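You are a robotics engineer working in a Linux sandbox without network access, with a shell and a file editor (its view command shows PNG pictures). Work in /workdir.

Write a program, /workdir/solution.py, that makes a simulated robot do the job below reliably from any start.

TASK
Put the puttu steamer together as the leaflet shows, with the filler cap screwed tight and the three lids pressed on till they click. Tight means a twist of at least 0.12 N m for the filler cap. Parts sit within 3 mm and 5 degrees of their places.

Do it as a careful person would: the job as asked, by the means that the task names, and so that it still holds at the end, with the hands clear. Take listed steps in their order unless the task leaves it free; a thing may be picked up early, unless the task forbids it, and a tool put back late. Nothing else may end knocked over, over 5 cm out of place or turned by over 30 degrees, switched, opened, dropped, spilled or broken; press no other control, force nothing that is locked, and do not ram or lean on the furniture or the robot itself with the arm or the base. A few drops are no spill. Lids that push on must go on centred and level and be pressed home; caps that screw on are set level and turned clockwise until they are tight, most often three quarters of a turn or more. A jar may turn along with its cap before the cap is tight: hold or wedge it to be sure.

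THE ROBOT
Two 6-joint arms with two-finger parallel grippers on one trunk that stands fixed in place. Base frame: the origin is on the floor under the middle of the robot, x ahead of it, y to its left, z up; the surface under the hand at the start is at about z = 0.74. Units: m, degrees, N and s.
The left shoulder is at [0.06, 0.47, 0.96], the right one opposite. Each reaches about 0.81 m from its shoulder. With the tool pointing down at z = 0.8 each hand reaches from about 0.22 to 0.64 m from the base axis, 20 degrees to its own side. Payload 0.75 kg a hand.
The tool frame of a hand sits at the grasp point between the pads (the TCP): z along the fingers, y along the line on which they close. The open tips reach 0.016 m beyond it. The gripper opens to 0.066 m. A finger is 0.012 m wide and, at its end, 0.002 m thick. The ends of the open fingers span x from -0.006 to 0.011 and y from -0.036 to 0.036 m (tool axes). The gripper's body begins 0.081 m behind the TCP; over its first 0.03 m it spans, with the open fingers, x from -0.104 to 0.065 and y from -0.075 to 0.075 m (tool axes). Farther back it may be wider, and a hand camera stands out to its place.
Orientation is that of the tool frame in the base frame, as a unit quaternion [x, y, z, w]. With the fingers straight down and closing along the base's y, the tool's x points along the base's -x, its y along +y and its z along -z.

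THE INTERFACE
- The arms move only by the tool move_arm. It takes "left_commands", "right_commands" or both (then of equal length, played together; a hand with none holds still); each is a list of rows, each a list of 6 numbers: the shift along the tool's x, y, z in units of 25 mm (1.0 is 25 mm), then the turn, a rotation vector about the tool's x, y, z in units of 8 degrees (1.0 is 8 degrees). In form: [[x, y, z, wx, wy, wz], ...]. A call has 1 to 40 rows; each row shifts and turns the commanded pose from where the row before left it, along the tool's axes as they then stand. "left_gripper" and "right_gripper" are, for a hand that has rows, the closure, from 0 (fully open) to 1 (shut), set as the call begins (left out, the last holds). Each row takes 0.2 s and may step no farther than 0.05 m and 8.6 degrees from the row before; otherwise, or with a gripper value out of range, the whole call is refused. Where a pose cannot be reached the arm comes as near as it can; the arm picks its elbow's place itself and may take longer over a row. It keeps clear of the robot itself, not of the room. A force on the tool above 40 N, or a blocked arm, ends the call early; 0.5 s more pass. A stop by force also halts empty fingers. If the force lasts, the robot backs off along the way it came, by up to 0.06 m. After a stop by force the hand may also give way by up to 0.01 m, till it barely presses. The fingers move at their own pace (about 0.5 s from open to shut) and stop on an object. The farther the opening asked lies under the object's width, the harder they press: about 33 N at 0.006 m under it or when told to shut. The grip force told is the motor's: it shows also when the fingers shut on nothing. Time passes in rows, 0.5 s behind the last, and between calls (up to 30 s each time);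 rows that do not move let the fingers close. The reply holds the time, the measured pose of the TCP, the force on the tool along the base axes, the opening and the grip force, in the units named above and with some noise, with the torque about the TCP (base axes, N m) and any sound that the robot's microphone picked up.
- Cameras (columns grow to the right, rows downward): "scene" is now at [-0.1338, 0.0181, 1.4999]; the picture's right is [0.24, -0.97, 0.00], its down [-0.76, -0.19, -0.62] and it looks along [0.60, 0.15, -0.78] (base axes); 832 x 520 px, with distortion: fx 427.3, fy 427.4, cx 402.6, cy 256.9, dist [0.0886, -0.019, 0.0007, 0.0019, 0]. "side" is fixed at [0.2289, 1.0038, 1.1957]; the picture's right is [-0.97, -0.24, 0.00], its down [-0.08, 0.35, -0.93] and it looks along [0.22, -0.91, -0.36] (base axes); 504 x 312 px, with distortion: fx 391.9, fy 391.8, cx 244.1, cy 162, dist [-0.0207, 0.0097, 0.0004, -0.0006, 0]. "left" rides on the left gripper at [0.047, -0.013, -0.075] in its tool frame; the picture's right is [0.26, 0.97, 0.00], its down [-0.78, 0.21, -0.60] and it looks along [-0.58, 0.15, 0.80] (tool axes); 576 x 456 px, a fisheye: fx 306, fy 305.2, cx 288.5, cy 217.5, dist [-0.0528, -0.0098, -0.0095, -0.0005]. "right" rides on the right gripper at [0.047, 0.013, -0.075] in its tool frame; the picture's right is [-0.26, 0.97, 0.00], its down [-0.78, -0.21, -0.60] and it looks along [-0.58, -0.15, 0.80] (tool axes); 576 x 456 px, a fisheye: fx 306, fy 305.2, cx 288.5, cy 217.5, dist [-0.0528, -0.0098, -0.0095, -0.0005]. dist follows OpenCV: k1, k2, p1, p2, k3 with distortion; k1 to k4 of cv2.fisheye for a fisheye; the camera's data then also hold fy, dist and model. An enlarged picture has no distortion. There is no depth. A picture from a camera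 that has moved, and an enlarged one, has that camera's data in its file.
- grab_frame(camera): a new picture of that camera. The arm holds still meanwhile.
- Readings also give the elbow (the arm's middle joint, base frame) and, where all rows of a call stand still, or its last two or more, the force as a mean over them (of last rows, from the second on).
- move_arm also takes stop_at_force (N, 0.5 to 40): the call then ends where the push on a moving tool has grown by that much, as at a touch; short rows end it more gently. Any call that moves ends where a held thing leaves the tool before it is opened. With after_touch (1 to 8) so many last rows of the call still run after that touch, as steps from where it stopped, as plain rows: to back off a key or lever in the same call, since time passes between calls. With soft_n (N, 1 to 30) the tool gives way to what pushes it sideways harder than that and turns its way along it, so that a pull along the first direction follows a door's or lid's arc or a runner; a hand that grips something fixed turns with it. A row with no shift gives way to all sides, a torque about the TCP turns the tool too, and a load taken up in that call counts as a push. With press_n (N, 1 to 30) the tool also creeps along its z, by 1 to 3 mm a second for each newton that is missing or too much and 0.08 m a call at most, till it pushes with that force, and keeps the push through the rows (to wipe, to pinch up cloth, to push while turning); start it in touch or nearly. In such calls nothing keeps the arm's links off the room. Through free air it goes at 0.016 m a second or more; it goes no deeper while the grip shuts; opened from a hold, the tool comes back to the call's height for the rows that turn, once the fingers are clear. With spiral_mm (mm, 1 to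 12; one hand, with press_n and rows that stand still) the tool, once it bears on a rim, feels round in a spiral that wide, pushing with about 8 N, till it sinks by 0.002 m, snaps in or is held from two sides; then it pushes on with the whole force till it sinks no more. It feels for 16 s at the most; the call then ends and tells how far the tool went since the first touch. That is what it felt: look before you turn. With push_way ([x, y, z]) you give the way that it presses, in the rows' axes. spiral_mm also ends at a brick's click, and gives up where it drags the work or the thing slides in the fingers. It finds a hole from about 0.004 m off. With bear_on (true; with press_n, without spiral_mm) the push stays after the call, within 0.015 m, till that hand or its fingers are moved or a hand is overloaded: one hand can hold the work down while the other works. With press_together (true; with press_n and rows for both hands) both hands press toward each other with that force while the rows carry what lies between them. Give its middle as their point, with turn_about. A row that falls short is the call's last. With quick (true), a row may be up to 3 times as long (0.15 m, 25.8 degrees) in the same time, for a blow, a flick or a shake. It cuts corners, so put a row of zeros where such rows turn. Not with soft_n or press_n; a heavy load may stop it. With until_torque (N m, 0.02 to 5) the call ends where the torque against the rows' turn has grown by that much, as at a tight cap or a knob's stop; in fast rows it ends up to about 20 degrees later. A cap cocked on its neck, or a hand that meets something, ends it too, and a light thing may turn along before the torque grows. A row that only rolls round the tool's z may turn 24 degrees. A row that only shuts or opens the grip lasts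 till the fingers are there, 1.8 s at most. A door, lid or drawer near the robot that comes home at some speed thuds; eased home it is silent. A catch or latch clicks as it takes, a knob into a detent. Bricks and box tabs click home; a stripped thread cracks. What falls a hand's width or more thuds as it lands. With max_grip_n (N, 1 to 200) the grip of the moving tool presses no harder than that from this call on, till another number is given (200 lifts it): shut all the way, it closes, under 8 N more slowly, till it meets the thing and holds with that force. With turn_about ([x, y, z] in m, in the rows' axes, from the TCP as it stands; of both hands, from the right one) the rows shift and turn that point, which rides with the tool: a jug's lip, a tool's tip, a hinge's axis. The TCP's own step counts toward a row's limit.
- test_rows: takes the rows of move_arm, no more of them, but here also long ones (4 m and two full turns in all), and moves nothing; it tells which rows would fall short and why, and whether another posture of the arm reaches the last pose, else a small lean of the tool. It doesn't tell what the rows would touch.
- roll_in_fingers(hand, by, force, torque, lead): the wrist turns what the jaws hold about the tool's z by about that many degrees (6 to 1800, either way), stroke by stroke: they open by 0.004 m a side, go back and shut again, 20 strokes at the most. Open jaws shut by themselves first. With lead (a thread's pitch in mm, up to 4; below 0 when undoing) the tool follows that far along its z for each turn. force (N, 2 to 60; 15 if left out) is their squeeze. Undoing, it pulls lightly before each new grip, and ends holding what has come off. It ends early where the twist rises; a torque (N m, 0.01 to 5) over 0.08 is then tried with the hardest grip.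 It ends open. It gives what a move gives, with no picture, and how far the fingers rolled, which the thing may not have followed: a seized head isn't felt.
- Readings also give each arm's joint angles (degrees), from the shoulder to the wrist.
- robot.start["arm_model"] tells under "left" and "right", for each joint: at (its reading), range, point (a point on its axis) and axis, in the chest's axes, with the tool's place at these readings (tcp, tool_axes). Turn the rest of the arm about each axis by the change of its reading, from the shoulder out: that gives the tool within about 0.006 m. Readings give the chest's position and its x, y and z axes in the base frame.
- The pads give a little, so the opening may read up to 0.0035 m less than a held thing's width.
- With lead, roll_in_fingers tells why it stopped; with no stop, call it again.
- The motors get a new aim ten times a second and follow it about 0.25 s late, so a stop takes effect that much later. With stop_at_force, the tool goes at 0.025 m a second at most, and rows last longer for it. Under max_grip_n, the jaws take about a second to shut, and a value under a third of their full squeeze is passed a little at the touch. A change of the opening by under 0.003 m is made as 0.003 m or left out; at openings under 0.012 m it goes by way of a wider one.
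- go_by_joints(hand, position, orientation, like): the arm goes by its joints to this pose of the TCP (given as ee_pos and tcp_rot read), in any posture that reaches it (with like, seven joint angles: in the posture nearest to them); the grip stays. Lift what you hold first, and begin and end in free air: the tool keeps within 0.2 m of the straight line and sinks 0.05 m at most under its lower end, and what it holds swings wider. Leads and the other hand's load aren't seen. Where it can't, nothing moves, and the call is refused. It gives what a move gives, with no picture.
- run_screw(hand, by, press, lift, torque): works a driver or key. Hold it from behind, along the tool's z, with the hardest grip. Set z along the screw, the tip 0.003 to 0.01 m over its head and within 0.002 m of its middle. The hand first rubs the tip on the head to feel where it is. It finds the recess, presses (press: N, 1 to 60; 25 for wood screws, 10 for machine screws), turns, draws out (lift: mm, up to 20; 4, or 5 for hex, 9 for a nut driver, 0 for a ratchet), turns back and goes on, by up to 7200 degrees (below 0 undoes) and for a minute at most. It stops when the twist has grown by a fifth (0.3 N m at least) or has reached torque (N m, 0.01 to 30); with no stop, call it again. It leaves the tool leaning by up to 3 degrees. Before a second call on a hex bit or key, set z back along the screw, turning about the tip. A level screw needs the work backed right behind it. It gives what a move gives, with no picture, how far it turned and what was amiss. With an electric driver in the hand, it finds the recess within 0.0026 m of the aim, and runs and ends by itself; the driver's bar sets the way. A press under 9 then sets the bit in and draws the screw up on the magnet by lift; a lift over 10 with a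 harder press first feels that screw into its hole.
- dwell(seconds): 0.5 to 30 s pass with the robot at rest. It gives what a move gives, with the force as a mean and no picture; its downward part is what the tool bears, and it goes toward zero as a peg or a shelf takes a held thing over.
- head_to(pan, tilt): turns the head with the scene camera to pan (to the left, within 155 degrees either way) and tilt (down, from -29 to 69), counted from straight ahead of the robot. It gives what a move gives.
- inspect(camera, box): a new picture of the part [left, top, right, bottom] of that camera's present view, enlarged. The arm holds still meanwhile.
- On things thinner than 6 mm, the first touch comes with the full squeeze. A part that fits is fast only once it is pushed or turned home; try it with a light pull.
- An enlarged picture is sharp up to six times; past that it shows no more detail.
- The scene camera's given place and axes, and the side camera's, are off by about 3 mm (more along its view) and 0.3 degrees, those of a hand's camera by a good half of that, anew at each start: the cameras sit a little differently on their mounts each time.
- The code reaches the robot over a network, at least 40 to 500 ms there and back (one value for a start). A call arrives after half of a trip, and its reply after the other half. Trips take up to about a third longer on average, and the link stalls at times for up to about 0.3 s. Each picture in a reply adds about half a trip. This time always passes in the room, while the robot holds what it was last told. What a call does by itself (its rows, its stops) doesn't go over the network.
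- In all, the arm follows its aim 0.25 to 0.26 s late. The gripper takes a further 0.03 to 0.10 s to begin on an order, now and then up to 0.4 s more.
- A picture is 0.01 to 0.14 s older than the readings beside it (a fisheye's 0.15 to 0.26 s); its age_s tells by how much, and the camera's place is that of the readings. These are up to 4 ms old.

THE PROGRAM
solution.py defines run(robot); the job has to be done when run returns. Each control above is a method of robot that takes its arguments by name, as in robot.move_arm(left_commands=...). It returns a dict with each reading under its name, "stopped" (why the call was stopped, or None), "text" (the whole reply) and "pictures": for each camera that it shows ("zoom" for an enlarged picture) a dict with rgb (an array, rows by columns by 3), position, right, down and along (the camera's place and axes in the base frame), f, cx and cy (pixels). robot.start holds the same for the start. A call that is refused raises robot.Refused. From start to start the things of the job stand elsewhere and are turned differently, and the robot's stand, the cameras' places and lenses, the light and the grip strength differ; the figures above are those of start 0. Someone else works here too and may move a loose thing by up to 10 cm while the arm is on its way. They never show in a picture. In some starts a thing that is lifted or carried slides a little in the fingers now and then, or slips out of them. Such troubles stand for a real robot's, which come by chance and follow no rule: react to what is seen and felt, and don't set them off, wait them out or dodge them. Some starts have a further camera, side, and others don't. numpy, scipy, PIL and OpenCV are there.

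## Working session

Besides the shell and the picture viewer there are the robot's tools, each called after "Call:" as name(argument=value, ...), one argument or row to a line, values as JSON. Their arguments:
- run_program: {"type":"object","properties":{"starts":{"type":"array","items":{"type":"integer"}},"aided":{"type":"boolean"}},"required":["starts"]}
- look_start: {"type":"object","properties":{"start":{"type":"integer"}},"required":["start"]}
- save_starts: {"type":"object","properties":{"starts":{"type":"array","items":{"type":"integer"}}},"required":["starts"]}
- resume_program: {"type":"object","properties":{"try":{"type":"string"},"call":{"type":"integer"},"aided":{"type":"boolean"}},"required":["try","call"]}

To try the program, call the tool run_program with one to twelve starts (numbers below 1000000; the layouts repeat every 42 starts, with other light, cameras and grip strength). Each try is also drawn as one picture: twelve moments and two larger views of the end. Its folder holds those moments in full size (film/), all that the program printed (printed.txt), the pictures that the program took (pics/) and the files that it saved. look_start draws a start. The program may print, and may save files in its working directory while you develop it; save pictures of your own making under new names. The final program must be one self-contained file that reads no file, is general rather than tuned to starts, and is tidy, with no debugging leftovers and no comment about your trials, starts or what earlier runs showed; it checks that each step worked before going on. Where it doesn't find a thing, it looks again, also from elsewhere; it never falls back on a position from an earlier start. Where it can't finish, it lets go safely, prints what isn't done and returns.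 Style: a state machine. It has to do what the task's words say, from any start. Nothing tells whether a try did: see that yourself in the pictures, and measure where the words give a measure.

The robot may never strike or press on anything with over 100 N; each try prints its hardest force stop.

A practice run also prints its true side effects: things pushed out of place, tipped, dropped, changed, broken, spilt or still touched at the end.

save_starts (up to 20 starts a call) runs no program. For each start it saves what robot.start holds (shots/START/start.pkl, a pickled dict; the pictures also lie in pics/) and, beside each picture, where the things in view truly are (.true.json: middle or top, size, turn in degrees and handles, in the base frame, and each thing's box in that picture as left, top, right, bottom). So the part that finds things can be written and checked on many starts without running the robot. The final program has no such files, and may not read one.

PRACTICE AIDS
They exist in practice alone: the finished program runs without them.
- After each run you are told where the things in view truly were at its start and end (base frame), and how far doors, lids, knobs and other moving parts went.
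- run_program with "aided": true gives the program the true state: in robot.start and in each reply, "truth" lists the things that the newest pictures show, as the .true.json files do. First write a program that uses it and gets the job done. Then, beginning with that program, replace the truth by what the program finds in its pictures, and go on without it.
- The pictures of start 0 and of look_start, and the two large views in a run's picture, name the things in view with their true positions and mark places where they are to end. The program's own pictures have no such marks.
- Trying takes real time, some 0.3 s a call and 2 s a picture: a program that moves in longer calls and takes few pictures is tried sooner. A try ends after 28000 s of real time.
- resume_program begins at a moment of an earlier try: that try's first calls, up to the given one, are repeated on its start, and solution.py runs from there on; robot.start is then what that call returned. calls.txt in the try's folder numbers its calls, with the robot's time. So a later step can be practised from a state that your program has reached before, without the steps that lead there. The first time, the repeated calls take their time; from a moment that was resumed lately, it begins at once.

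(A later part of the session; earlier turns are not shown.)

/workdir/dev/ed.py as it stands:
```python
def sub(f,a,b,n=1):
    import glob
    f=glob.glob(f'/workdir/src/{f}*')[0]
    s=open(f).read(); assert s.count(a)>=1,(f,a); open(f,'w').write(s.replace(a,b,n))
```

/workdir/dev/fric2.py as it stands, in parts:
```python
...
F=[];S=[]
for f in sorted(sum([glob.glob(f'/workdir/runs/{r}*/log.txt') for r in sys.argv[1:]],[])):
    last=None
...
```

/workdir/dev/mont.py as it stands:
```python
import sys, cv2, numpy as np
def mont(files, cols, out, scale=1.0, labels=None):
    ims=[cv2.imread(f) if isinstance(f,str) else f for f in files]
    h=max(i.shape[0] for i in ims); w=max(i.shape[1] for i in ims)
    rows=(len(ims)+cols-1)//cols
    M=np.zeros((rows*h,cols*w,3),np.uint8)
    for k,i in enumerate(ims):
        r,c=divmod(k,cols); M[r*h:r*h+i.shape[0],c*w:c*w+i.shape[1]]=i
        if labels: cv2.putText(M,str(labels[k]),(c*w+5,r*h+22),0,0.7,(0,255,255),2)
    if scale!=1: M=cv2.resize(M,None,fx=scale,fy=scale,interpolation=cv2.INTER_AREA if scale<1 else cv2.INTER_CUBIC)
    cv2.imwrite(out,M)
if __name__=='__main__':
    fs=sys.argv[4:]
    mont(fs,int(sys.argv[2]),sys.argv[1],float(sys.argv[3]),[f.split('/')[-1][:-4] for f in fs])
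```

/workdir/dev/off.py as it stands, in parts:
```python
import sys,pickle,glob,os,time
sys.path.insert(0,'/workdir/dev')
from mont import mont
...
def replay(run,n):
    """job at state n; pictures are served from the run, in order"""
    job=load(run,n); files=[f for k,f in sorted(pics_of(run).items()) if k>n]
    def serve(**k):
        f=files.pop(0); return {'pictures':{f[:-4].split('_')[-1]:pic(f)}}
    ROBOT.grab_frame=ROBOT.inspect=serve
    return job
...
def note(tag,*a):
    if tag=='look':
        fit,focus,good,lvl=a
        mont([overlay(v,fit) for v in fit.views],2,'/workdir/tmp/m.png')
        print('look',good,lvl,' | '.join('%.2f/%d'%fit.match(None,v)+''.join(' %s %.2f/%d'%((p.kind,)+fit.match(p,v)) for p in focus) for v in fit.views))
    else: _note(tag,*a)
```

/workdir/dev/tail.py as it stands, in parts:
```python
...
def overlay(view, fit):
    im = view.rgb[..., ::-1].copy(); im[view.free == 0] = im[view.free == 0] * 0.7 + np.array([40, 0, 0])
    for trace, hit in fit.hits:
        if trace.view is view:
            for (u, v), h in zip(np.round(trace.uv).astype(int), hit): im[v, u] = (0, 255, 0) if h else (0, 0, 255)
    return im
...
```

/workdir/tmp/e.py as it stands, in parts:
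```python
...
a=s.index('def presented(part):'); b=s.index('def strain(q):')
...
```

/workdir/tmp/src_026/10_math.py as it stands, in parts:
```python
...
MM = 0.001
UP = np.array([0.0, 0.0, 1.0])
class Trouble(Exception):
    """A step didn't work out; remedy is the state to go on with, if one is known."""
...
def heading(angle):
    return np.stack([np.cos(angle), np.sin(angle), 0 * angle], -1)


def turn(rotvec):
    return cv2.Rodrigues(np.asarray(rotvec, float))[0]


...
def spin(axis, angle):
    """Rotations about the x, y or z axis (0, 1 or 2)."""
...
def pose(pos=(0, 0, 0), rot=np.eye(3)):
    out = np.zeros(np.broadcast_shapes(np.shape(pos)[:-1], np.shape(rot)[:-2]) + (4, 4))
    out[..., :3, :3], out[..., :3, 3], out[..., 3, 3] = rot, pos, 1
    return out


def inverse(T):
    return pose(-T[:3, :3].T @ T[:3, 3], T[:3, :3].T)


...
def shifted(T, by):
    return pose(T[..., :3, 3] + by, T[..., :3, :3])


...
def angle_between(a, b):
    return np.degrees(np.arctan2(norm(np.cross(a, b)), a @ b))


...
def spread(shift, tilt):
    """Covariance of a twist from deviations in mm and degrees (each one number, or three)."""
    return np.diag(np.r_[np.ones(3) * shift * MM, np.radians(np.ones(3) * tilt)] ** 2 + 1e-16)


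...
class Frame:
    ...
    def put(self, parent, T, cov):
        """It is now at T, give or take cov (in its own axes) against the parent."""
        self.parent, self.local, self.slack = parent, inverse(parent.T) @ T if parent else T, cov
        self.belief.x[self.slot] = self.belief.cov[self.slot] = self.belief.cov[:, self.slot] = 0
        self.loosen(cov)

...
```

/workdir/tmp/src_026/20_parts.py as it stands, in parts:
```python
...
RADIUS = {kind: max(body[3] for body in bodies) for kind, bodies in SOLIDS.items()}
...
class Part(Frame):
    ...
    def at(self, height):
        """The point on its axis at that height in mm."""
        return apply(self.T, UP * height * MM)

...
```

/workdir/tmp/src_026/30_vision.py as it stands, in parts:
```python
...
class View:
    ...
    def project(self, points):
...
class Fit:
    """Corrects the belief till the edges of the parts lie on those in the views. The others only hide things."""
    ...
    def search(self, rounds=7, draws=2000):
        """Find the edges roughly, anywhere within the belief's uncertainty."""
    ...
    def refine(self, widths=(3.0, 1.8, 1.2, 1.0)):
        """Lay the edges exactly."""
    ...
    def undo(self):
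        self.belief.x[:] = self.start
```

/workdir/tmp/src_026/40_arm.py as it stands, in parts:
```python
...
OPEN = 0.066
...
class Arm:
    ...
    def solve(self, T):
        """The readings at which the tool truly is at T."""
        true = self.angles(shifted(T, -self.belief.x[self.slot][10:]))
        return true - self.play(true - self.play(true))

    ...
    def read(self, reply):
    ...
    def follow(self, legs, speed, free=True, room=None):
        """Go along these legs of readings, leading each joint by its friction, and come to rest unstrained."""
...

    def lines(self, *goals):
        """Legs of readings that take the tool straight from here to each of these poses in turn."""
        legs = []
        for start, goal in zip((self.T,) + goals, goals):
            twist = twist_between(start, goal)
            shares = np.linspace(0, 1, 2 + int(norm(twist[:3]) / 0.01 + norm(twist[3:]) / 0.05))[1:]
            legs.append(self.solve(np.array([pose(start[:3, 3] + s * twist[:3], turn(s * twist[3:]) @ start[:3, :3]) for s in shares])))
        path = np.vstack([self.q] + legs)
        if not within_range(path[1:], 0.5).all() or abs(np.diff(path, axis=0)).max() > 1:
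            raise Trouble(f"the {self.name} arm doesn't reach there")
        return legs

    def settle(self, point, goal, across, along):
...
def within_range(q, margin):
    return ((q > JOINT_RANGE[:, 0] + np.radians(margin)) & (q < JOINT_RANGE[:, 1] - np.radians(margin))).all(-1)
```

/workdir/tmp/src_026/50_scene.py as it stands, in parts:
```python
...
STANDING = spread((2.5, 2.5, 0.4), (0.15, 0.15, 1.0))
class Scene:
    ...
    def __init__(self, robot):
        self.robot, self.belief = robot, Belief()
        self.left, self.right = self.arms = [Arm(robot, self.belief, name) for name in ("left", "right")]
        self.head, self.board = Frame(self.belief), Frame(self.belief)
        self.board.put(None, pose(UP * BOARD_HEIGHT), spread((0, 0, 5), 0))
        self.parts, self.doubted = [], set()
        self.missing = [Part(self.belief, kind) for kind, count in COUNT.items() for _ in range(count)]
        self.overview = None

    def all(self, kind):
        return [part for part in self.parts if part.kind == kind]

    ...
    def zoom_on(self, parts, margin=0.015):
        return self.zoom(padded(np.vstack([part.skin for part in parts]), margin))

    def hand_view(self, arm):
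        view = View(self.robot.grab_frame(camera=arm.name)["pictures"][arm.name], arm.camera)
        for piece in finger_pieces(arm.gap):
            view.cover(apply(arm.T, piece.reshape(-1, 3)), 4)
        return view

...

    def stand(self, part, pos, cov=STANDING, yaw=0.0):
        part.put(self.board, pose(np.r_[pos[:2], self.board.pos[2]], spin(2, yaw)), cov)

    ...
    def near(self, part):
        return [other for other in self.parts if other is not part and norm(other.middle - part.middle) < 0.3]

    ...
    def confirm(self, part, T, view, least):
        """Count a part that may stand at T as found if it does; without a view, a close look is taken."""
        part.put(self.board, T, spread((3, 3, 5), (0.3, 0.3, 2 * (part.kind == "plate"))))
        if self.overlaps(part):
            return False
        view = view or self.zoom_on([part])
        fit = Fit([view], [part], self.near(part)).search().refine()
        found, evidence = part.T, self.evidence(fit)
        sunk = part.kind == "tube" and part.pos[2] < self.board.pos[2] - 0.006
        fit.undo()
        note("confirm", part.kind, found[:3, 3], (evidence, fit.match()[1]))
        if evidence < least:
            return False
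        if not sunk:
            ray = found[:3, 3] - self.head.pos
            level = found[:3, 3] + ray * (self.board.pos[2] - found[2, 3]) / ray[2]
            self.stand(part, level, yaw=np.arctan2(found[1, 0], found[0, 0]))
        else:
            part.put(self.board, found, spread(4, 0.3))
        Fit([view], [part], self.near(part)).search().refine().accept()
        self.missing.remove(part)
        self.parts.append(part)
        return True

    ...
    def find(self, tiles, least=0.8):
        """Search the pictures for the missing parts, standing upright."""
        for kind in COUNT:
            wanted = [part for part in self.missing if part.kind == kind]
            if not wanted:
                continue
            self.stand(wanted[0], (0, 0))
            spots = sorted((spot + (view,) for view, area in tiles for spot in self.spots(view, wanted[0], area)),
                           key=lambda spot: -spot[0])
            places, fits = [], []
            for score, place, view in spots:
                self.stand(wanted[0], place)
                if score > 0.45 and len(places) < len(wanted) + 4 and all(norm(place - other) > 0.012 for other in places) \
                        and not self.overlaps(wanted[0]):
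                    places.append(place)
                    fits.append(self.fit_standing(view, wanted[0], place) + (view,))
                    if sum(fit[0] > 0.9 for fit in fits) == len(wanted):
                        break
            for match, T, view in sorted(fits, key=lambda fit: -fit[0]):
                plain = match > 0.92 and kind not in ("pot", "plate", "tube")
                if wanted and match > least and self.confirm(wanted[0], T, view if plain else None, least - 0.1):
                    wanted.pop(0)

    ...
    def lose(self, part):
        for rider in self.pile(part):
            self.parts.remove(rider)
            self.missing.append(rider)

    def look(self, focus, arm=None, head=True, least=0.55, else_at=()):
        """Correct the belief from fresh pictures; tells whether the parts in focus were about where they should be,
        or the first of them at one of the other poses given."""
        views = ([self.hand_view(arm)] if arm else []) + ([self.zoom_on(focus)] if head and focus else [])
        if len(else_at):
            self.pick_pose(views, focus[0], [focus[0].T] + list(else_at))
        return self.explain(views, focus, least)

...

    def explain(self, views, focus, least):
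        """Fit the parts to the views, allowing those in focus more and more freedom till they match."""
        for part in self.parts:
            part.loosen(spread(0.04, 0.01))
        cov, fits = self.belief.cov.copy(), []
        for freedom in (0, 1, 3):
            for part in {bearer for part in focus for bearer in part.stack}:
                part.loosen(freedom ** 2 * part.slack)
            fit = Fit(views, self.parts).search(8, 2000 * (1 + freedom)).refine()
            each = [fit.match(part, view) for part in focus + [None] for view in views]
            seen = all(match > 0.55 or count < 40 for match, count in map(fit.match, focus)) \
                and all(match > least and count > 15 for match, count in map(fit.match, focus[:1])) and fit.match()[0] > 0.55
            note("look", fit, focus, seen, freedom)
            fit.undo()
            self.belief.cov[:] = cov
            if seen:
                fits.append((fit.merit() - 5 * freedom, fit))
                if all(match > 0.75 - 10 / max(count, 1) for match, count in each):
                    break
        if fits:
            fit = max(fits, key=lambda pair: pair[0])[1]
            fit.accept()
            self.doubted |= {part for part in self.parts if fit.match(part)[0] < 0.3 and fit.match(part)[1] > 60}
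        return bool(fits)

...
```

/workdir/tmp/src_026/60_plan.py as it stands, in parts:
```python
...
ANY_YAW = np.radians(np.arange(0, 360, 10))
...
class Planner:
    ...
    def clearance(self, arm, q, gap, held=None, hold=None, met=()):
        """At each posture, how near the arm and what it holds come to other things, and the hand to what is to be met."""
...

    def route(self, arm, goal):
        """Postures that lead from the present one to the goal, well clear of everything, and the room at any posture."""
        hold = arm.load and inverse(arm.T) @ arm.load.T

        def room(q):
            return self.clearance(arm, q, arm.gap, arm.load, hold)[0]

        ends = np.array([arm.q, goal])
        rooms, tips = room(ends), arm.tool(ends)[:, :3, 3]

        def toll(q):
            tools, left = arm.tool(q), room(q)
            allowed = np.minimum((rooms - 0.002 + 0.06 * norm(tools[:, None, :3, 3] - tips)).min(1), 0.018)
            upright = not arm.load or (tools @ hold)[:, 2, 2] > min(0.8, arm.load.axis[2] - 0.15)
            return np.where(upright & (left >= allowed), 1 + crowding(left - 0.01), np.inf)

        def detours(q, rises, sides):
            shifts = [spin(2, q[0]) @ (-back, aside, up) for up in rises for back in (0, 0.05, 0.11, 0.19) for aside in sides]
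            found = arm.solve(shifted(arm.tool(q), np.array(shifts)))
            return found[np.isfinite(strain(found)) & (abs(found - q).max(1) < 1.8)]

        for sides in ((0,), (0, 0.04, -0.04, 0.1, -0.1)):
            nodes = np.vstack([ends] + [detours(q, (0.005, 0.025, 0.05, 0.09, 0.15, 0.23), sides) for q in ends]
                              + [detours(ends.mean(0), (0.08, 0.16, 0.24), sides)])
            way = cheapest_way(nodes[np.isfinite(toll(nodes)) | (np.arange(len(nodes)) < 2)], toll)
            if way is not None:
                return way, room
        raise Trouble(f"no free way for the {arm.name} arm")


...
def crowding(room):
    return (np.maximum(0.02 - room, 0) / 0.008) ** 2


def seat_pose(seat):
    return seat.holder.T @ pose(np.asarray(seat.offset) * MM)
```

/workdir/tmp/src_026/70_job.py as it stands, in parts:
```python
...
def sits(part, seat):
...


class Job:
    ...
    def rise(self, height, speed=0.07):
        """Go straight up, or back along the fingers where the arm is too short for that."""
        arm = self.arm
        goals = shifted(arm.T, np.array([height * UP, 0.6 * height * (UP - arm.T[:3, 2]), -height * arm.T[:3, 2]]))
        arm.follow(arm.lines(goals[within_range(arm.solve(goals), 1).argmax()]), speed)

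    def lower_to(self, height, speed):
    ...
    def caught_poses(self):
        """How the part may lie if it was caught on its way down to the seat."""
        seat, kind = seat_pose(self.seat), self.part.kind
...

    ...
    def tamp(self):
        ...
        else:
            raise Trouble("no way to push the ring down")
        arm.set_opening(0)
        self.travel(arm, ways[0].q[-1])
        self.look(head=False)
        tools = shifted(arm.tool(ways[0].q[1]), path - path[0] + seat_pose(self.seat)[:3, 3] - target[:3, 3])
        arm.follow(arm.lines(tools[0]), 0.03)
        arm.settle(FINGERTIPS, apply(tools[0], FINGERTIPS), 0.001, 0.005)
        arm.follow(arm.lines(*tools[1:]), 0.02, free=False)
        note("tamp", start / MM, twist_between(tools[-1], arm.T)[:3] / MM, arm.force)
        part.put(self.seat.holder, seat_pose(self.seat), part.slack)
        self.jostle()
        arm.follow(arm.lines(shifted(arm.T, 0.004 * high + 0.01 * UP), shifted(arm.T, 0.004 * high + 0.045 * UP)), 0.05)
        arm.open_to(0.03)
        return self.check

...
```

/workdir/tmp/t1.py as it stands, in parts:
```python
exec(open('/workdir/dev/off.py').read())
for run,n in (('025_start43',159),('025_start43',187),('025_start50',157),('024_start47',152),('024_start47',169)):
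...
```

```bash
cd /workdir; cat dev/ed.py; cat > tmp/e1.py <<'EOF'
import sys; sys.path.insert(0,'dev')
from ed import sub
sub('50','''            self.pick_pose(views, focus[0], [focus[0].T] + list(else_at))
        return self.explain(views, focus, least)

    def pick_pose(self, views, part, poses):
        """Put a part at the pose near which it fits the views best; the first will do if it fits well."""
        merits = []
        for T in poses:
            part.put(part.parent, T, part.slack)
            fit = Fit(views, self.pile(part), self.near(part)).search(5, 600).refine((2.0, 1.3, 1.0))
            match, count = fit.match()
            merits.append(match - 1 / np.sqrt(count + 1))
            fit.undo()
            note("pose", part.kind, match, count)
            if merits[-1] > 0.78:
                break
        part.put(part.parent, poses[np.argmax(merits)], part.slack)
''','''            self.pick_pose(views, focus[0], focus[1:], [focus[0].T] + list(else_at))
        return self.explain(views, focus, least)

    def pick_pose(self, views, part, bearers, poses):
        """Put a part at the pose near which it fits the views best; the first is the likeliest."""
        poses, pile, merits = inverse(part.parent.T) @ poses, self.pile(part), []
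        if bearers:
            known, self.parts = self.parts, [other for other in self.parts if other not in pile]
            self.explain(views, bearers, 0.55)
            self.parts = known
        for local in poses:
            part.put(part.parent, part.parent.T @ local, part.slack)
            fit = Fit(views, pile, self.near(part)).search(5, 600).refine((2.0, 1.3, 1.0))
            match, count = fit.match()
            merits.append(match - 1 / np.sqrt(count + 1) + 0.08 * (not merits))
            fit.undo()
            note("pose", part.kind, match, count)
            if merits[-1] > 0.84:
                break
        part.put(part.parent, part.parent.T @ poses[np.argmax(merits)], part.slack)
''')
sub('70','''            return [seat @ pose((10 * UP - 1.5 * high) * MM, turn(np.radians(22) * np.cross(high, UP)))
                    for high in heading(np.radians(np.arange(0, 360, 20)))]
        return [shifted(seat, height * UP) for height in np.arange(0.006, self.seat.stroke + 0.003, 0.006)]
''','''            return flat + [seat @ pose((RADIUS[kind] * np.sin(tilt) * UP - 9 * tilt ** 2 * high) * MM, turn(tilt * np.cross(high, UP)))
                           for tilt in np.radians([21, 13, 26]) for high in heading(np.radians(np.arange(0, 360, 20)))]
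        return flat
''')
sub('70','''        seat, kind = seat_pose(self.seat), self.part.kind
''','''        seat, kind = seat_pose(self.seat), self.part.kind
        flat = [shifted(seat, height * UP) for height in np.arange(0.006, self.seat.stroke + 0.003, 0.005)]
''')
sub('70','''spread(1.5, (1.2, 1.2, 3)) if self.mounting else STANDING)''','''PLAY.get(part.kind, SNUG) if self.mounting else STANDING)''')
sub('70','''FASTENED = ''','''SNUG = spread((0.8, 0.8, 1.5), (1.2, 1.2, 3))
PLAY = {"plate": spread(1.5, (1.2, 1.2, 3)), "ring": spread(1.0, 2.0), "sieve": spread(1.3, 1.2)}  # of a part on its seat
FASTENED = ''')
EOF
python3 tmp/e1.py
cat > dev/checks.py <<'EOF'
import sys; sys.path.insert(0,'/workdir/dev')
exec(open('/workdir/dev/off.py').read())
import re
def one(a):
    run,n,old=a
    global note
    out=[]
    def note(tag,*a):
        if tag=='pose': out.append(a[1])
        if tag=='look':
            fit,focus,good,lvl=a; out.append('%s%d '%('+' if good else '-',lvl)+'|'.join(' '.join('%.2f/%d'%fit.match(p,v) for p in focus[:1]) for v in fit.views))
            if len(sys.argv)>2 and ':' in sys.argv[1]: mont([overlay(v,fit) for v in fit.views],2,'/workdir/tmp/m.png')
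    job=replay(run,n); p=job.part
    p.put(p.parent,p.T,PLAY.get(p.kind,SNUG)); t=time.process_time()
    ok=job.look(least=0.72,else_at=job.caught_poses())
    ms=[x for x in out if not isinstance(x,str)]
    return '%s %d %s %s sits=%s %s %.1f | old %s | first %.2f best %.2f n %d | %s | %.0fs'%(run[-2:],n,p.kind,ok,sits(p,job.seat),job.offset/MM,angle_between(p.axis,job.seat.holder.axis),old,ms[0],max(ms),len(ms),' ; '.join(x for x in out if isinstance(x,str)),time.process_time()-t)
jobs=[]
for arg in sys.argv[1:]:
    r,_,only=arg.partition(':')
    for d in sorted(glob.glob(f'/workdir/runs/{r}*')):
        L=open(d+'/log.txt').read().splitlines()
        for i,l in enumerate(L):
            if ' state check ' in l and (not only or l.split()[0]==only):
                nxt=[m for m in L[i+1:i+90] if 'CHECK' in m or 'TROUBLE' in m or ' state ' in m]
                old='ok' if 'CHECK' in nxt[0] and 'TROUBLE' not in nxt[1] else 'NOSIT' if 'CHECK' in nxt[0] else 'UNSEEN'
                jobs.append((os.path.basename(d),int(l.split()[0]),old))
from multiprocessing import Pool
cv2.setNumThreads(1)
with Pool(os.cpu_count()) as P_:
    for s in P_.imap(one,jobs): print(s,flush=True)
EOF
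nproc; OMP_NUM_THREADS=1 timeout 560 python3 dev/checks.py 026 > tmp/checks.txt 2>&1; wc -l tmp/checks.txt; grep -v "True sits=True.*old ok" tmp/checks.txt | cut -c1-230
```

```text
def sub(f,a,b,n=1):
    import glob
    f=glob.glob(f'/workdir/src/{f}*')[0]
    s=open(f).read(); assert s.count(a)>=1,(f,a); open(f,'w').write(s.replace(a,b,n))
2
141 tmp/checks.txt
51 140 ring True sits=True [-0.91 -0.42 -0.47] 0.2 | old UNSEEN | first 0.93 best 0.93 n 1 | +0 0.95/367|0.92/609 ; +0 0.90/147|0.96/160 | 2s
51 180 ring True sits=False [-0.46  0.22  6.6 ] 0.1 | old NOSIT | first 0.67 best 0.88 n 59 | +0 0.90/319|0.92/582 ; +0 0.84/165|0.90/184 | 5s
51 190 ring True sits=False [-0.92  0.33  7.15] 0.8 | old UNSEEN | first 0.63 best 0.90 n 3 | +0 0.90/374|0.94/413 ; +0 0.88/166|0.90/159 | 2s
51 203 ring True sits=False [2.19 0.55 3.52] 0.7 | old NOSIT | first 0.90 best 0.90 n 1 | +0 0.00/0|0.93/624 ; +0 0.00/0|0.90/162 | 1s
51 212 ring True sits=False [1.7  0.48 4.06] 0.6 | old NOSIT | first 0.90 best 0.90 n 1 | +0 0.00/0|0.94/624 ; +0 0.00/0|0.91/168 | 1s
51 221 ring True sits=False [1.28 0.41 4.54] 0.5 | old NOSIT | first 0.91 best 0.91 n 1 | +0 0.00/0|0.94/624 ; +0 0.00/0|0.91/182 | 1s
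51 230 ring True sits=False [0.92 0.35 4.94] 0.5 | old NOSIT | first 0.92 best 0.92 n 1 | +0 0.00/0|0.94/624 ; +0 0.00/0|0.91/182 | 1s
52 196 ring True sits=False [0.9  0.2  7.65] 10.7 | old NOSIT | first 0.72 best 0.90 n 25 | +0 0.95/272|0.88/440 ; +0 0.85/143|0.94/162 | 3s
53 158 ring True sits=False [-0.44  0.12 11.13] 17.3 | old NOSIT | first 0.47 best 0.94 n 13 | +0 0.89/271|0.85/567 ; +0 0.91/186|0.96/212 | 2s
53 166 ring True sits=False [ 0.21 -0.09 11.07] 18.0 | old NOSIT | first 0.64 best 0.90 n 6 | +0 0.91/332|0.90/589 ; +0 0.92/174|0.89/210 | 2s
53 174 ring True sits=False [-0.18  0.1  11.5 ] 19.2 | old NOSIT | first 0.49 best 0.92 n 12 | +0 0.82/242|0.89/693 ; +0 0.84/173|0.97/238 | 2s
53 364 sieve False sits=True [-0. -0.  0.] 0.0 | old UNSEEN | first 0.71 best 0.71 n 28 | +0 1.00/9|0.97/126 ; -0 0.00/0|0.62/18 ; -1 0.00/0|0.65/19 ; -3 0.00/0|0.57/19 | 6s
54 331 sieve False sits=True [ 0.  0. -0.] 0.0 | old ok | first 0.67 best 0.67 n 28 | +0 1.00/15|0.97/136 ; -0 0.68/28|0.75/20 ; -1 0.69/28|0.75/20 ; -3 0.73/28|0.54/20 | 6s
55 273 sleeve True sits=True [-0.08 -0.76  0.92] 0.9 | old NOSIT | first 0.91 best 0.91 n 1 | +0 1.00/40|0.99/216 ; +0 0.92/12|0.92/134 | 2s
55 288 sleeve True sits=False [-6.48 -1.75  5.32] 0.3 | old NOSIT | first 0.93 best 0.93 n 1 | +0 0.00/0|0.98/224 ; +0 0.00/0|0.91/132 | 1s
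56 122 ring True sits=False [-0.4  -0.79 12.07] 27.1 | old NOSIT | first 0.52 best 0.88 n 59 | +0 0.85/291|0.88/847 ; +0 0.86/174|0.90/224 | 5s
56 132 ring True sits=False [ 0.1   0.11 10.76] 22.7 | old NOSIT | first 0.55 best 0.91 n 8 | +0 0.85/338|0.88/853 ; +0 0.89/153|0.92/223 | 2s
56 173 ring True sits=False [1.   0.5  6.65] 12.8 | old UNSEEN | first 0.64 best 0.89 n 24 | -0 0.39/263|0.37/649 ; +1 0.94/278|0.89/645 ; +0 0.84/170|0.93/218 | 4s
57 162 ring True sits=False [ 0.14  0.61 11.36] 25.6 | old NOSIT | first 0.52 best 0.88 n 59 | +0 0.79/280|0.87/629 ; +0 0.81/187|0.94/178 | 5s
57 172 ring True sits=False [ 0.51 -2.01 13.32] 29.5 | old UNSEEN | first 0.56 best 0.83 n 59 | +0 0.83/282|0.95/633 ; +0 0.81/181|0.84/158 | 5s
57 185 ring True sits=False [ 0.88 -2.28 12.88] 29.2 | old NOSIT | first 0.61 best 0.93 n 47 | +0 0.00/0|0.92/632 ; +0 0.00/0|0.93/160 | 3s
57 204 ring True sits=False [ 0.24  0.38 11.64] 24.6 | old NOSIT | first 0.64 best 0.92 n 18 | +0 0.80/250|0.87/636 ; +0 0.91/193|0.93/184 | 3s
57 213 ring True sits=False [-0.66 -0.11 11.99] 23.4 | old NOSIT | first 0.61 best 0.93 n 9 | +0 0.87/398|0.94/632 ; +0 0.93/180|0.92/157 | 3s
57 225 ring True sits=False [-0.72 -0.01 12.08] 24.0 | old NOSIT | first 0.96 best 0.96 n 1 | +0 0.00/0|0.91/632 ; +0 0.00/0|0.97/154 | 1s
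57 234 ring True sits=False [-0.72 -0.01 12.07] 24.1 | old NOSIT | first 0.97 best 0.97 n 1 | +0 0.00/0|0.91/631 ; +0 0.00/0|0.97/154 | 1s
57 243 ring True sits=False [-0.74 -0.   12.09] 24.1 | old NOSIT | first 0.97 best 0.97 n 1 | +0 0.00/0|0.91/631 ; +0 0.00/0|0.96/154 | 1s
58 133 ring True sits=False [ 0.1   0.85 12.18] 26.9 | old NOSIT | first 0.46 best 0.92 n 19 | +0 0.83/261|0.88/669 ; +0 0.89/164|0.95/192 | 2s
58 142 ring True sits=False [ 0.35  0.41 11.26] 24.2 | old NOSIT | first 0.50 best 0.94 n 18 | +0 0.80/303|0.91/670 ; +0 0.92/146|0.97/191 | 3s
58 150 ring True sits=False [ 0.11 -0.1  10.77] 18.6 | old NOSIT | first 0.47 best 0.92 n 17 | +0 0.87/358|0.92/670 ; +0 0.91/168|0.94/187 | 2s
58 195 ring True sits=True [-0.95  0.37 -0.38] 0.2 | old NOSIT | first 0.93 best 0.93 n 1 | +0 0.90/277|0.90/583 ; +0 0.91/150|0.95/179 | 2s
58 396 sieve False sits=True [-0.  0.  0.] 0.0 | old UNSEEN | first 0.67 best 0.69 n 28 | +0 1.00/5|0.99/201 ; -0 0.00/0|0.67/21 ; -1 0.00/0|0.67/21 ; -3 0.00/0|0.67/21 | 5s
58 427 sieve False sits=True [0. 0. 0.] 0.0 | old UNSEEN | first 0.64 best 0.64 n 28 | +0 0.89/9|0.97/135 ; -0 0.00/0|0.64/18 ; -1 0.00/0|0.68/18 ; -3 0.00/0|0.68/18 | 6s
59 364 sieve False sits=True [-0.  0. -0.] 0.0 | old UNSEEN | first 0.65 best 0.65 n 28 | +0 1.00/13|0.98/129 ; -0 0.00/0|0.65/16 ; -1 0.00/0|0.65/16 ; -3 0.00/0|0.60/16 | 5s
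59 377 sieve False sits=False [-0.08  0.15  5.8 ] 0.2 | old UNSEEN | first 0.55 best 0.55 n 28 | +0 0.00/0|0.98/129 ; -0 0.00/0|0.55/21 ; -1 0.00/0|0.55/21 ; -3 0.00/0|0.71/17 | 5s
59 387 sieve False sits=False [  3.6    0.97 132.43] 5.3 | old UNSEEN | first 0.53 best 0.53 n 28 | +0 0.00/0|0.99/121 ; -0 0.00/0|0.53/149 ; -1 0.00/0|0.53/149 ; -3 0.00/0|0.52/146 | 4s
59 397 sieve False sits=False [  3.75   0.64 132.26] 5.6 | old UNSEEN | first 0.56 best 0.56 n 28 | +0 0.00/0|0.99/119 ; -0 0.00/0|0.52/149 ; -1 0.00/0|0.53/149 ; -3 0.00/0|0.57/155 | 4s
61 118 ring True sits=False [ 0.22 -0.72  8.85] 13.8 | old NOSIT | first 0.55 best 0.85 n 59 | +0 0.89/303|0.85/854 ; +0 0.80/182|0.89/205 | 5s
61 159 ring True sits=False [-0.54 -0.14 11.29] 21.5 | old NOSIT | first 0.40 best 0.87 n 59 | +0 0.88/257|0.81/600 ; +0 0.75/185|0.96/230 | 5s
61 257 sleeve True sits=True [-0.1   0.3  -0.84] 0.7 | old NOSIT | first 0.81 best 0.81 n 22 | +0 0.93/40|0.97/133 ; +0 0.71/21|0.82/121 | 4s
```

```bash
cd /workdir; grep "sieve\| lid \| cap \|plate" tmp/checks.txt | grep True | cut -c1-200; awk '/ tube | sleeve | ring /' tmp/checks.txt | grep "True sits=True" | awk '{for(i=1;i<=NF;i++) if($i=="first") print $3,$(i+1)}' | sort | awk '{a[$1]=a[$1]" "$2} END{for(k in a) print k,a[k]}'; python3 - <<'EOF'
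import sys; sys.path.insert(0,'dev')
exec(open('dev/off.py').read())
ims=[]
for run,n in (('026_start54',331),('026_start58',396)):
    job=replay(run,n); p=job.part
    views=[job.scene.hand_view(job.arm),job.scene.zoom_on([p,job.seat.holder])]
    fit=Fit(views,job.scene.parts).search().refine()
    for v,k,h in zip(views,(5,8),(55,35)):
        c=np.round(v.project(p.at(115))).astype(int); 
        im=cv2.resize(v.rgb[c[1]-h:c[1]+h,c[0]-h:c[0]+h,::-1],None,fx=k,fy=k,interpolation=cv2.INTER_CUBIC)
        for tr,hit in fit.hits:
            if tr.view is v and tr.part is p:
                for uv,hh in zip(tr.uv,hit): cv2.circle(im,tuple(np.round((uv-c+h+.5)*k).astype(int)),2,(0,255,0) if hh else (0,0,255),-1)
        ims.append(im)
mont(ims,2,'tmp/m.png')
EOF
```

```text
51 45 plate True sits=True [ 0.34 -0.97 -0.58] 0.1 | old ok | first 0.94 best 0.94 n 1 | -0 0.32/132|0.25/227 ; -1 0.19/129|0.29/225 ; -3 0.53/127|0.36/224 ; +0 0.96/564|0.93/613 | 3s
51 104 cap True sits=True [-0.08 -0.07 -0.06] 0.2 | old ok | first 0.88 best 0.88 n 1 | +0 0.90/594|0.87/633 ; +0 0.86/85|0.91/76 | 1s
52 65 plate True sits=True [-0.22  0.2  -0.08] 0.1 | old ok | first 0.86 best 0.86 n 1 | -0 0.05/128|0.29/210 ; -1 0.11/127|0.31/210 ; -3 0.47/125|0.34/204 ; +0 0.90/480|0.83/621 | 3s
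52 145 cap True sits=True [-0.1   0.05 -0.03] 0.6 | old ok | first 0.88 best 0.88 n 1 | +0 0.87/505|0.85/683 ; +0 0.85/80|0.90/83 | 1s
52 431 sieve True sits=True [-0.13  0.29 -0.24] 0.7 | old ok | first 0.68 best 0.68 n 28 | +0 1.00/5|0.98/138 ; -0 0.00/0|0.68/18 ; +1 0.00/0|0.73/18 | 4s
52 449 sieve True sits=True [-0.27 -0.01 -0.3 ] 0.4 | old ok | first 0.78 best 0.78 n 28 | +0 0.00/0|0.97/234 ; +0 0.00/0|0.78/21 | 3s
52 466 sieve True sits=True [-0.36 -0.05 -0.31] 0.5 | old ok | first 0.85 best 0.85 n 28 | +0 1.00/9|0.98/228 ; +0 1.00/4|0.70/21 | 4s
52 490 lid True sits=True [-0.39 -0.24  0.1 ] 0.4 | old ok | first 0.91 best 0.91 n 1 | -0 0.11/28|0.41/136 ; -1 0.23/30|0.41/136 ; -3 0.42/26|0.45/135 ; +0 0.82/133|0.91/202 | 5s
52 512 lid True sits=True [ 1.13 -0.64  0.54] 0.9 | old ok | first 0.85 best 0.85 n 1 | -0 0.25/65|0.56/211 ; +1 0.40/63|0.66/211 ; +3 0.44/64|0.67/212 ; +0 0.83/197|0.88/190 | 4s
52 556 lid True sits=True [-0.56  0.04  0.16] 0.5 | old ok | first 0.90 best 0.90 n 1 | -0 0.23/31|0.46/231 ; -1 0.13/31|0.45/180 ; -3 0.34/32|0.44/180 ; +0 0.88/138|0.90/222 | 6s
53 50 plate True sits=True [ 0.2  -0.42 -0.36] 0.0 | old ok | first 0.89 best 0.89 n 1 | -0 0.19/129|0.24/221 ; -1 0.24/129|0.28/221 ; -3 0.49/126|0.30/218 ; +0 0.94/368|0.87/695 | 2s
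53 108 cap True sits=True [-0.11 -0.05 -0.05] 0.3 | old ok | first 0.89 best 0.89 n 1 | +0 0.89/591|0.88/753 ; +0 0.84/86|0.93/92 | 1s
53 364 sieve False sits=True [-0. -0.  0.] 0.0 | old UNSEEN | first 0.71 best 0.71 n 28 | +0 1.00/9|0.97/126 ; -0 0.00/0|0.62/18 ; -1 0.00/0|0.65/19 ; -3 0.00/0|0.57/19 | 6s
54 44 plate True sits=True [ 0.07 -0.28 -0.89] 0.0 | old ok | first 0.92 best 0.92 n 1 | -0 0.13/129|0.21/221 ; -1 0.15/131|0.22/222 ; -3 0.46/128|0.27/218 ; +0 0.94/361|0.92/740 | 3s
54 102 cap True sits=True [-0.06  0.03 -0.09] 0.5 | old ok | first 0.93 best 0.93 n 1 | +0 0.92/568|0.86/823 ; +0 0.95/87|0.91/98 | 1s
54 331 sieve False sits=True [ 0.  0. -0.] 0.0 | old ok | first 0.67 best 0.67 n 28 | +0 1.00/15|0.97/136 ; -0 0.68/28|0.75/20 ; -1 0.69/28|0.75/20 ; -3 0.73/28|0.54/20 | 6s
54 350 sieve True sits=True [ 0.36 -0.28 -0.75] 0.1 | old ok | first 0.91 best 0.91 n 1 | +0 1.00/15|0.97/268 ; +0 0.96/23|0.77/24 | 2s
54 369 sieve True sits=True [-0.43 -0.03 -0.46] 0.4 | old ok | first 0.89 best 0.89 n 28 | +0 0.94/16|0.98/272 ; +0 0.95/26|0.79/23 | 5s
54 401 lid True sits=True [-0.02  0.21 -0.42] 0.4 | old ok | first 0.89 best 0.89 n 1 | -0 0.19/32|0.33/137 ; -1 0.41/32|0.34/137 ; -3 0.39/31|0.34/137 ; +0 0.85/138|0.90/238 | 5s
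54 425 lid True sits=True [ 0.22 -0.14 -0.47] 0.4 | old ok | first 0.91 best 0.91 n 1 | -0 0.03/29|0.48/270 ; -1 0.22/32|0.51/268 ; -3 0.19/32|0.50/269 ; +0 0.89/141|0.93/252 | 6s
54 449 lid True sits=True [ 0.28 -0.39 -0.59] 0.2 | old ok | first 0.88 best 0.88 n 1 | -0 0.08/24|0.45/271 ; -1 0.04/23|0.47/271 ; -3 0.30/23|0.48/272 ; +0 0.90/105|0.88/250 | 7s
55 44 plate True sits=True [ 0.44  0.07 -0.48] 0.0 | old ok | first 0.93 best 0.93 n 1 | -0 0.28/128|0.19/226 ; -1 0.27/128|0.25/226 ; -3 0.49/123|0.31/224 ; +0 0.96/585|0.91/770 | 2s
55 105 cap True sits=True [-0.18  0.01  0.01] 0.5 | old ok | first 0.91 best 0.91 n 1 | +0 0.90/530|0.87/818 ; +0 0.90/86|0.94/102 | 1s
56 46 plate True sits=True [ 0.22  0.32 -0.29] 0.0 | old ok | first 0.92 best 0.92 n 1 | -0 0.17/130|0.23/225 ; -1 0.26/131|0.19/226 ; -3 0.48/126|0.29/223 ; +0 0.97/585|0.88/756 | 2s
56 105 cap True sits=True [-0.18  0.04  0.01] 0.7 | old ok | first 0.85 best 0.85 n 1 | +0 0.92/548|0.86/866 ; +0 0.85/87|0.88/105 | 2s
57 44 plate True sits=True [ 0.6  -0.35 -0.6 ] 0.0 | old ok | first 0.93 best 0.93 n 1 | -0 0.15/127|0.28/224 ; -1 0.16/128|0.31/223 ; -3 0.47/127|0.35/220 ; +0 0.93/366|0.93/655 | 2s
57 121 cap True sits=True [-0.17  0.06  0.1 ] 0.6 | old ok | first 0.92 best 0.92 n 1 | +0 0.90/404|0.90/684 ; +0 0.91/85|0.92/78 | 1s
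58 45 plate True sits=True [ 0.43 -0.2  -0.33] 0.1 | old ok | first 0.90 best 0.90 n 1 | -0 0.10/119|0.26/223 ; -1 0.16/120|0.25/223 ; -3 0.41/116|0.34/221 ; +0 0.90/308|0.90/686 | 2s
58 96 cap True sits=True [-0.11 -0.    0.05] 0.4 | old ok | first 0.90 best 0.90 n 1 | +0 0.89/596|0.88/700 ; +0 0.88/87|0.91/84 | 1s
58 396 sieve False sits=True [-0.  0.  0.] 0.0 | old UNSEEN | first 0.67 best 0.69 n 28 | +0 1.00/5|0.99/201 ; -0 0.00/0|0.67/21 ; -1 0.00/0|0.67/21 ; -3 0.00/0|0.67/21 | 5s
58 409 sieve True sits=True [0.   0.14 0.05] 0.3 | old ok | first 0.78 best 0.78 n 28 | +0 0.00/0|0.99/201 ; +0 0.00/0|0.81/21 | 3s
58 427 sieve False sits=True [0. 0. 0.] 0.0 | old UNSEEN | first 0.64 best 0.64 n 28 | +0 0.89/9|0.97/135 ; -0 0.00/0|0.64/18 ; -1 0.00/0|0.68/18 ; -3 0.00/0|0.68/18 | 6s
59 46 plate True sits=True [-0.03  0.23 -0.5 ] 0.1 | old ok | first 0.94 best 0.94 n 1 | -0 0.14/133|0.28/225 ; -1 0.16/131|0.32/224 ; -3 0.51/128|0.30/223 ; +0 0.95/585|0.92/595 | 3s
59 114 cap True sits=True [-0.07  0.01  0.04] 0.3 | old ok | first 0.90 best 0.90 n 1 | +0 0.85/447|0.86/641 ; +0 0.90/86|0.90/77 | 1s
59 364 sieve False sits=True [-0.  0. -0.] 0.0 | old UNSEEN | first 0.65 best 0.65 n 28 | +0 1.00/13|0.98/129 ; -0 0.00/0|0.65/16 ; -1 0.00/0|0.65/16 ; -3 0.00/0|0.60/16 | 5s
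61 45 plate True sits=True [ 0.57 -0.7  -0.33] 0.1 | old ok | first 0.89 best 0.89 n 1 | -0 0.13/125|0.21/221 ; -1 0.23/123|0.25/221 ; -3 0.44/121|0.26/220 ; +0 0.90/370|0.88/746 | 2s
61 100 cap True sits=True [-0.17 -0.11 -0.07] 0.5 | old ok | first 0.86 best 0.86 n 1 | +0 0.88/592|0.84/857 ; +0 0.86/86|0.86/105 | 1s
61 354 sieve True sits=True [ 0.05  0.73 -0.09] 0.2 | old ok | first 0.89 best 0.89 n 28 | +0 0.64/14|0.99/164 ; +0 1.00/12|0.79/23 | 4s
61 378 sieve True sits=True [-0.09 -0.13 -0.24] 0.1 | old ok | first 0.83 best 0.83 n 28 | +0 1.00/13|0.97/275 ; +0 1.00/8|0.60/27 | 4s
61 396 sieve True sits=True [ 0.24  0.13 -0.39] 0.1 | old ok | first 0.85 best 0.85 n 28 | +0 0.85/13|0.98/279 ; +0 1.00/10|0.77/27 | 5s
61 419 lid True sits=True [0.1  0.05 0.69] 0.3 | old ok | first 0.88 best 0.88 n 1 | -0 0.11/28|0.39/162 ; -1 0.10/30|0.45/158 ; -3 0.22/27|0.45/163 ; +0 0.85/138|0.91/243 | 5s
61 442 lid True sits=True [-0.42  0.06  0.11] 0.5 | old ok | first 0.87 best 0.87 n 1 | -0 0.00/32|0.44/277 ; -1 0.00/32|0.46/277 ; -3 0.00/31|0.44/278 ; +0 0.79/138|0.91/256 | 6s
61 464 lid True sits=True [-0.45  0.01  0.1 ] 0.2 | old ok | first 0.86 best 0.86 n 1 | -0 0.05/20|0.46/280 ; -1 0.10/21|0.46/281 ; -3 0.24/21|0.46/282 ; +0 0.84/102|0.87/256 | 6s
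ring  0.88 0.89 0.89 0.90 0.90 0.90 0.91 0.92 0.92 0.92 0.92 0.93 0.93 0.93 0.93 0.93 0.94 0.94 0.94 0.94 0.94 0.94 0.95 0.95 0.96 0.97 0.97
tube  0.91 0.95 0.95 0.96 0.96 0.96 0.96 0.97 0.97 0.97 0.97 0.97 0.98 0.98 0.98 0.98 0.99 0.99 0.99 0.99 0.99
sleeve  0.76 0.81 0.82 0.82 0.87 0.89 0.90 0.91 0.92 0.93 0.94 0.95 0.95 0.95 0.96 0.96 0.97 0.97 0.98 0.98
```

View /workdir/tmp/m.png

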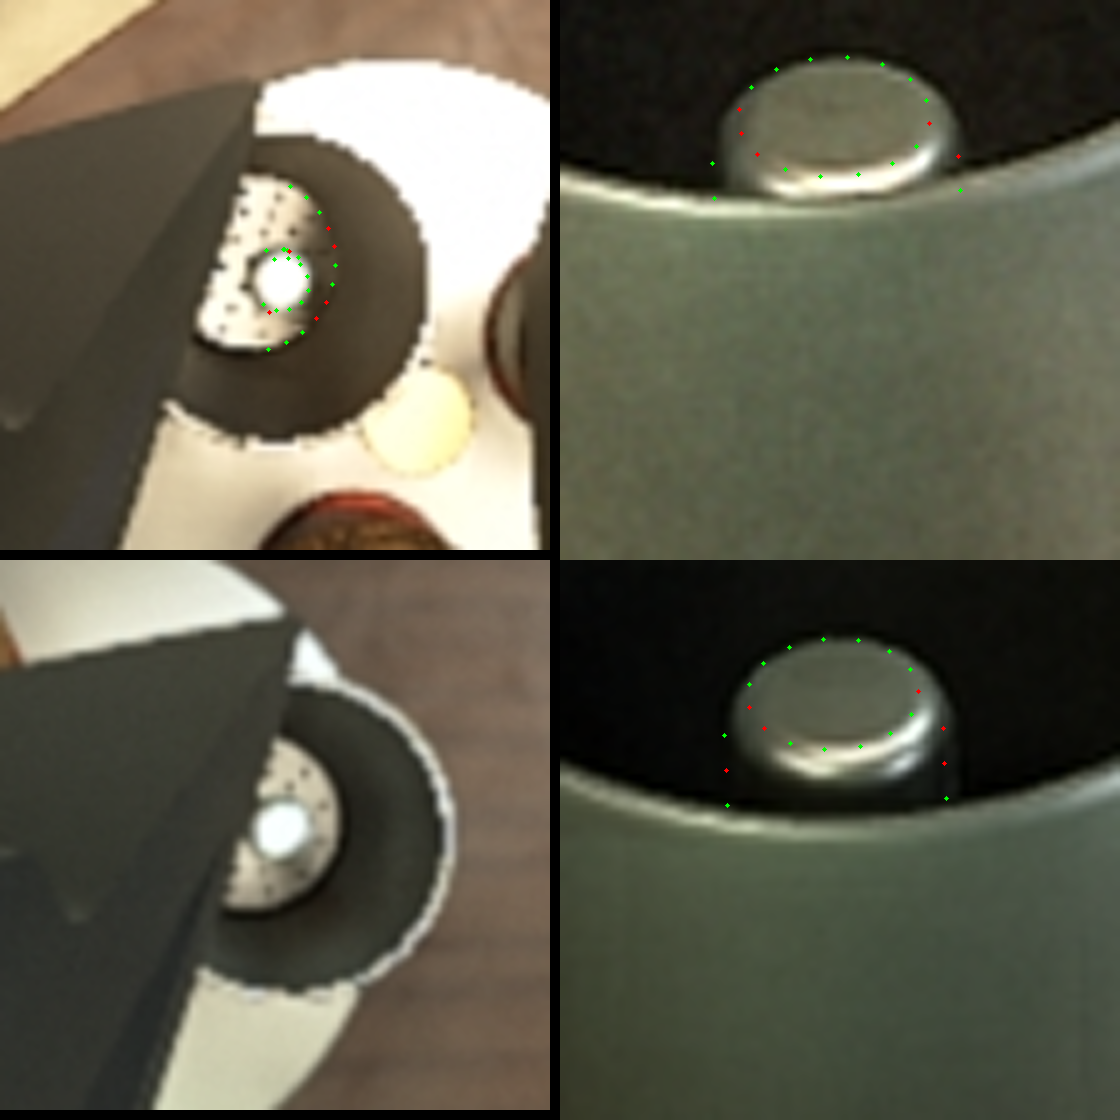

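```bash
cd /workdir; cat > tmp/e2.py <<'EOF'
import sys; sys.path.insert(0,'dev')
from ed import sub
sub('50','''            known, self.parts = self.parts, [other for other in self.parts if other not in pile]
            self.explain(views, bearers, 0.55)
            self.parts = known
''','''            self.explain(views, bearers, 0.55, pile)
''')
sub('50','''    def explain(self, views, focus, least):
        """Fit the parts to the views, allowing those in focus more and more freedom till they match."""''',
'''    def explain(self, views, focus, least, unsure=()):
        """Fit all but the unsure parts to the views, allowing those in focus more and more freedom till they match."""''')
sub('50','''fit = Fit(views, self.parts).search(8''','''fit = Fit(views, [part for part in self.parts if part not in unsure], unsure).search(8''')
sub('50','''found[:3, 3] - self.head.pos''','''found[:3, 3] - view.camera.pos''')
sub('50','''plain = match > 0.92 and kind not in ("pot", "plate", "tube")''','''plain = view.fisheye or match > 0.92 and kind not in ("pot", "plate", "tube")''')
sub('50','''    def stand(self, part''','''    def search_from(self, arm, target):
        """Search for the missing parts around a point, with a hand's camera."""
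        view = self.hand_view(arm)
        self.explain([view], [], 0)
        self.find([(view, np.add.outer(target[:2], (-0.1, 0.1)))])

    def stand(self, part''')
sub('50','''            self.missing.append(rider)
''','''            self.missing.append(rider)
        self.last_seen = part.pos
''')
sub('50','''        self.overview = None
''','''        self.overview = self.last_seen = None
''')

sub('60','''    def route(self''','''    def viewpoints(self, arm, target, distances):
        """Postures from which a hand's camera looks down at a point."""
        def check(q):
            room = self.clearance(arm, q, OPEN)[0].min()
            return (crowding(room) if room > 0.015 else np.inf), 0.0

        for distance, lean in itertools.product(distances, np.radians([0, -20, 20, 40])):
            ways = self.ways(arm, pose(target), pose((-0.02, 0, distance), spin(1, np.pi - lean)), ANY_YAW, np.array([0, 0.01]), check)
            if ways:
                return [way.q[0] for way in ways]
        return []

    def route(self''')

sub('70','''        """Go straight up, or back along the fingers where the arm is too short for that."""
        arm = self.arm
        goals = shifted(arm.T, np.array([height * UP, 0.6 * height * (UP - arm.T[:3, 2]), -height * arm.T[:3, 2]]))
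        arm.follow(arm.lines(goals[within_range(arm.solve(goals), 1).argmax()]), speed)
''','''        """Go straight up; where the arm is too short for that, back along the fingers or less far."""
        arm, back = self.arm, -self.arm.T[:3, 2]
        for share, way in itertools.product((1, 0.6, 0.3), (UP, 0.6 * (UP + back), back)):
            legs = arm.legs(shifted(arm.T, share * height * way))
            if legs:
                return arm.follow(legs, speed)
''')
sub('40','''    def lines(self, *goals):
        """Legs of readings that take the tool straight from here to each of these poses in turn."""''','''    def legs(self, *goals):
        """Legs of readings that take the tool straight from here to each of these poses in turn; None if it can't."""''')
sub('40','''        if not within_range(path[1:], 0.5).all() or abs(np.diff(path, axis=0)).max() > 1:
            raise Trouble(f"the {self.name} arm doesn't reach there")
        return legs
''','''        return legs if within_range(path[1:], 0.5).all() and abs(np.diff(path, axis=0)).max() < 1 else None

    def go_straight(self, goals, speed, free=True):
        legs = self.legs(*goals)
        if not legs:
            raise Trouble(f"the {self.name} arm doesn't reach there")
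        self.follow(legs, speed, free)
''')
import re
f='src/70_job.py'; s=open(f).read()
s=s.replace('arm.follow(arm.lines(*tools[1:]), ','arm.go_straight(tools[1:], ')
s,n=re.subn(r'arm\.follow\((?:self\.)?arm\.lines\((.*)\), (speed|0\.\d+)',r'arm.go_straight([\1], \2',s); print(n)
open(f,'w').write(s)
EOF
python3 tmp/e2.py; grep -n "go_straight\|\.lines" src/70_job.py; cat dev/rings.py; python3 dev/rings.py 026
```

```text
8
93:        self.arm.go_straight([self.tool_over_seat(height)], speed, free=False)
342:        arm.go_straight([shifted(tool, (hover(tool, part.top) - 0.012) * UP), shifted(tool, 0.0005 * UP)], 0.045)
380:                arm.go_straight([poised], 0.03)
389:            arm.go_straight([tool], 0.02, free=False)
438:        arm.go_straight([shifted(self.tool_over_seat(-0.002), ways[room.argmax()])], 0.02, free=False)
493:            arm.go_straight([arm.tool(upright(arm.q[5]))], 0.05)
560:        arm.go_straight([tools[0]], 0.03)
562:        arm.go_straight(tools[1:], 0.02, free=False)
566:        arm.go_straight([shifted(arm.T, 0.004 * high + 0.01 * UP), shifted(arm.T, 0.004 * high + 0.045 * UP)], 0.05)
exec(open('/workdir/dev/off.py').read())
import re
def rings(run):
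    L=open(glob.glob(f'/workdir/runs/{run}*/log.txt')[0]).read().splitlines()
    rel=None
    for l in L:
        m=re.match(r"\s*(\d+)\s+[\d.]+ state (\w+) \[\('ring'",l)
        if m and m[2]=='release': rel=int(m[1])
        if rel and ('CHECK ring' in l or 'not seen in its' in l):
            n=int(l.split()[0]); a=load(run,rel); b=load(run,n); arm=a.arm; seat=seat_pose(a.seat)
            near=unit(arm.T[:3,1]*(1,1,0)); side=np.cross(UP,near); ring=[p for p in b.scene.parts+b.scene.missing if p.slot==a.part.slot][0]
            high=unit(-ring.axis*(1,1,0)); tip=apply(arm.T,(2*MM,-arm.gap/2-MM,16*MM))-seat[:3,3]
            foot=a.part.pos-seat[:3,3]; hold=a.hold
            print(run[-2:],n,'tilt %4.1f'%angle_between(ring.axis,UP),'high dir %4.0f'%np.degrees(np.arctan2(high@side,high@near)),
              'foot near/side/z %5.1f %5.1f %5.1f'%(foot@near/MM,foot@side/MM,foot[2]/MM-20.4),'tilt near/side %4.1f %4.1f'%(-np.degrees(a.part.axis@near),np.degrees(a.part.axis@side)),
              'tip r %4.1f z %4.1f'%(tip@near/MM,tip[2]/MM-20.4),'floor %4.1f'%(apply(inverse(hold),(2*MM,0,16*MM))[2]/MM),'F',arm.force)
            rel=None
if __name__=='__main__':
    for r in sys.argv[1:]: rings(r)
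26 120 tilt 13.8 high dir  -10 foot near/side/z  -1.1  -0.1  -2.8 tilt near/side  3.9 -0.1 tip r 19.9 z  1.3 floor  2.7 F [-7.3  4.8 -2. ]
26 144 tilt  0.3 high dir  134 foot near/side/z   0.3   0.4  -3.0 tilt near/side  3.9 -0.1 tip r 21.1 z  1.4 floor  3.0 F [ 1.3 -1.9  0.1]
26 161 tilt 21.4 high dir  -35 foot near/side/z  -1.1   1.5  -2.6 tilt near/side  3.8 -0.4 tip r 19.9 z  1.7 floor  2.9 F [ 2.9 -1.4  0.3]
```

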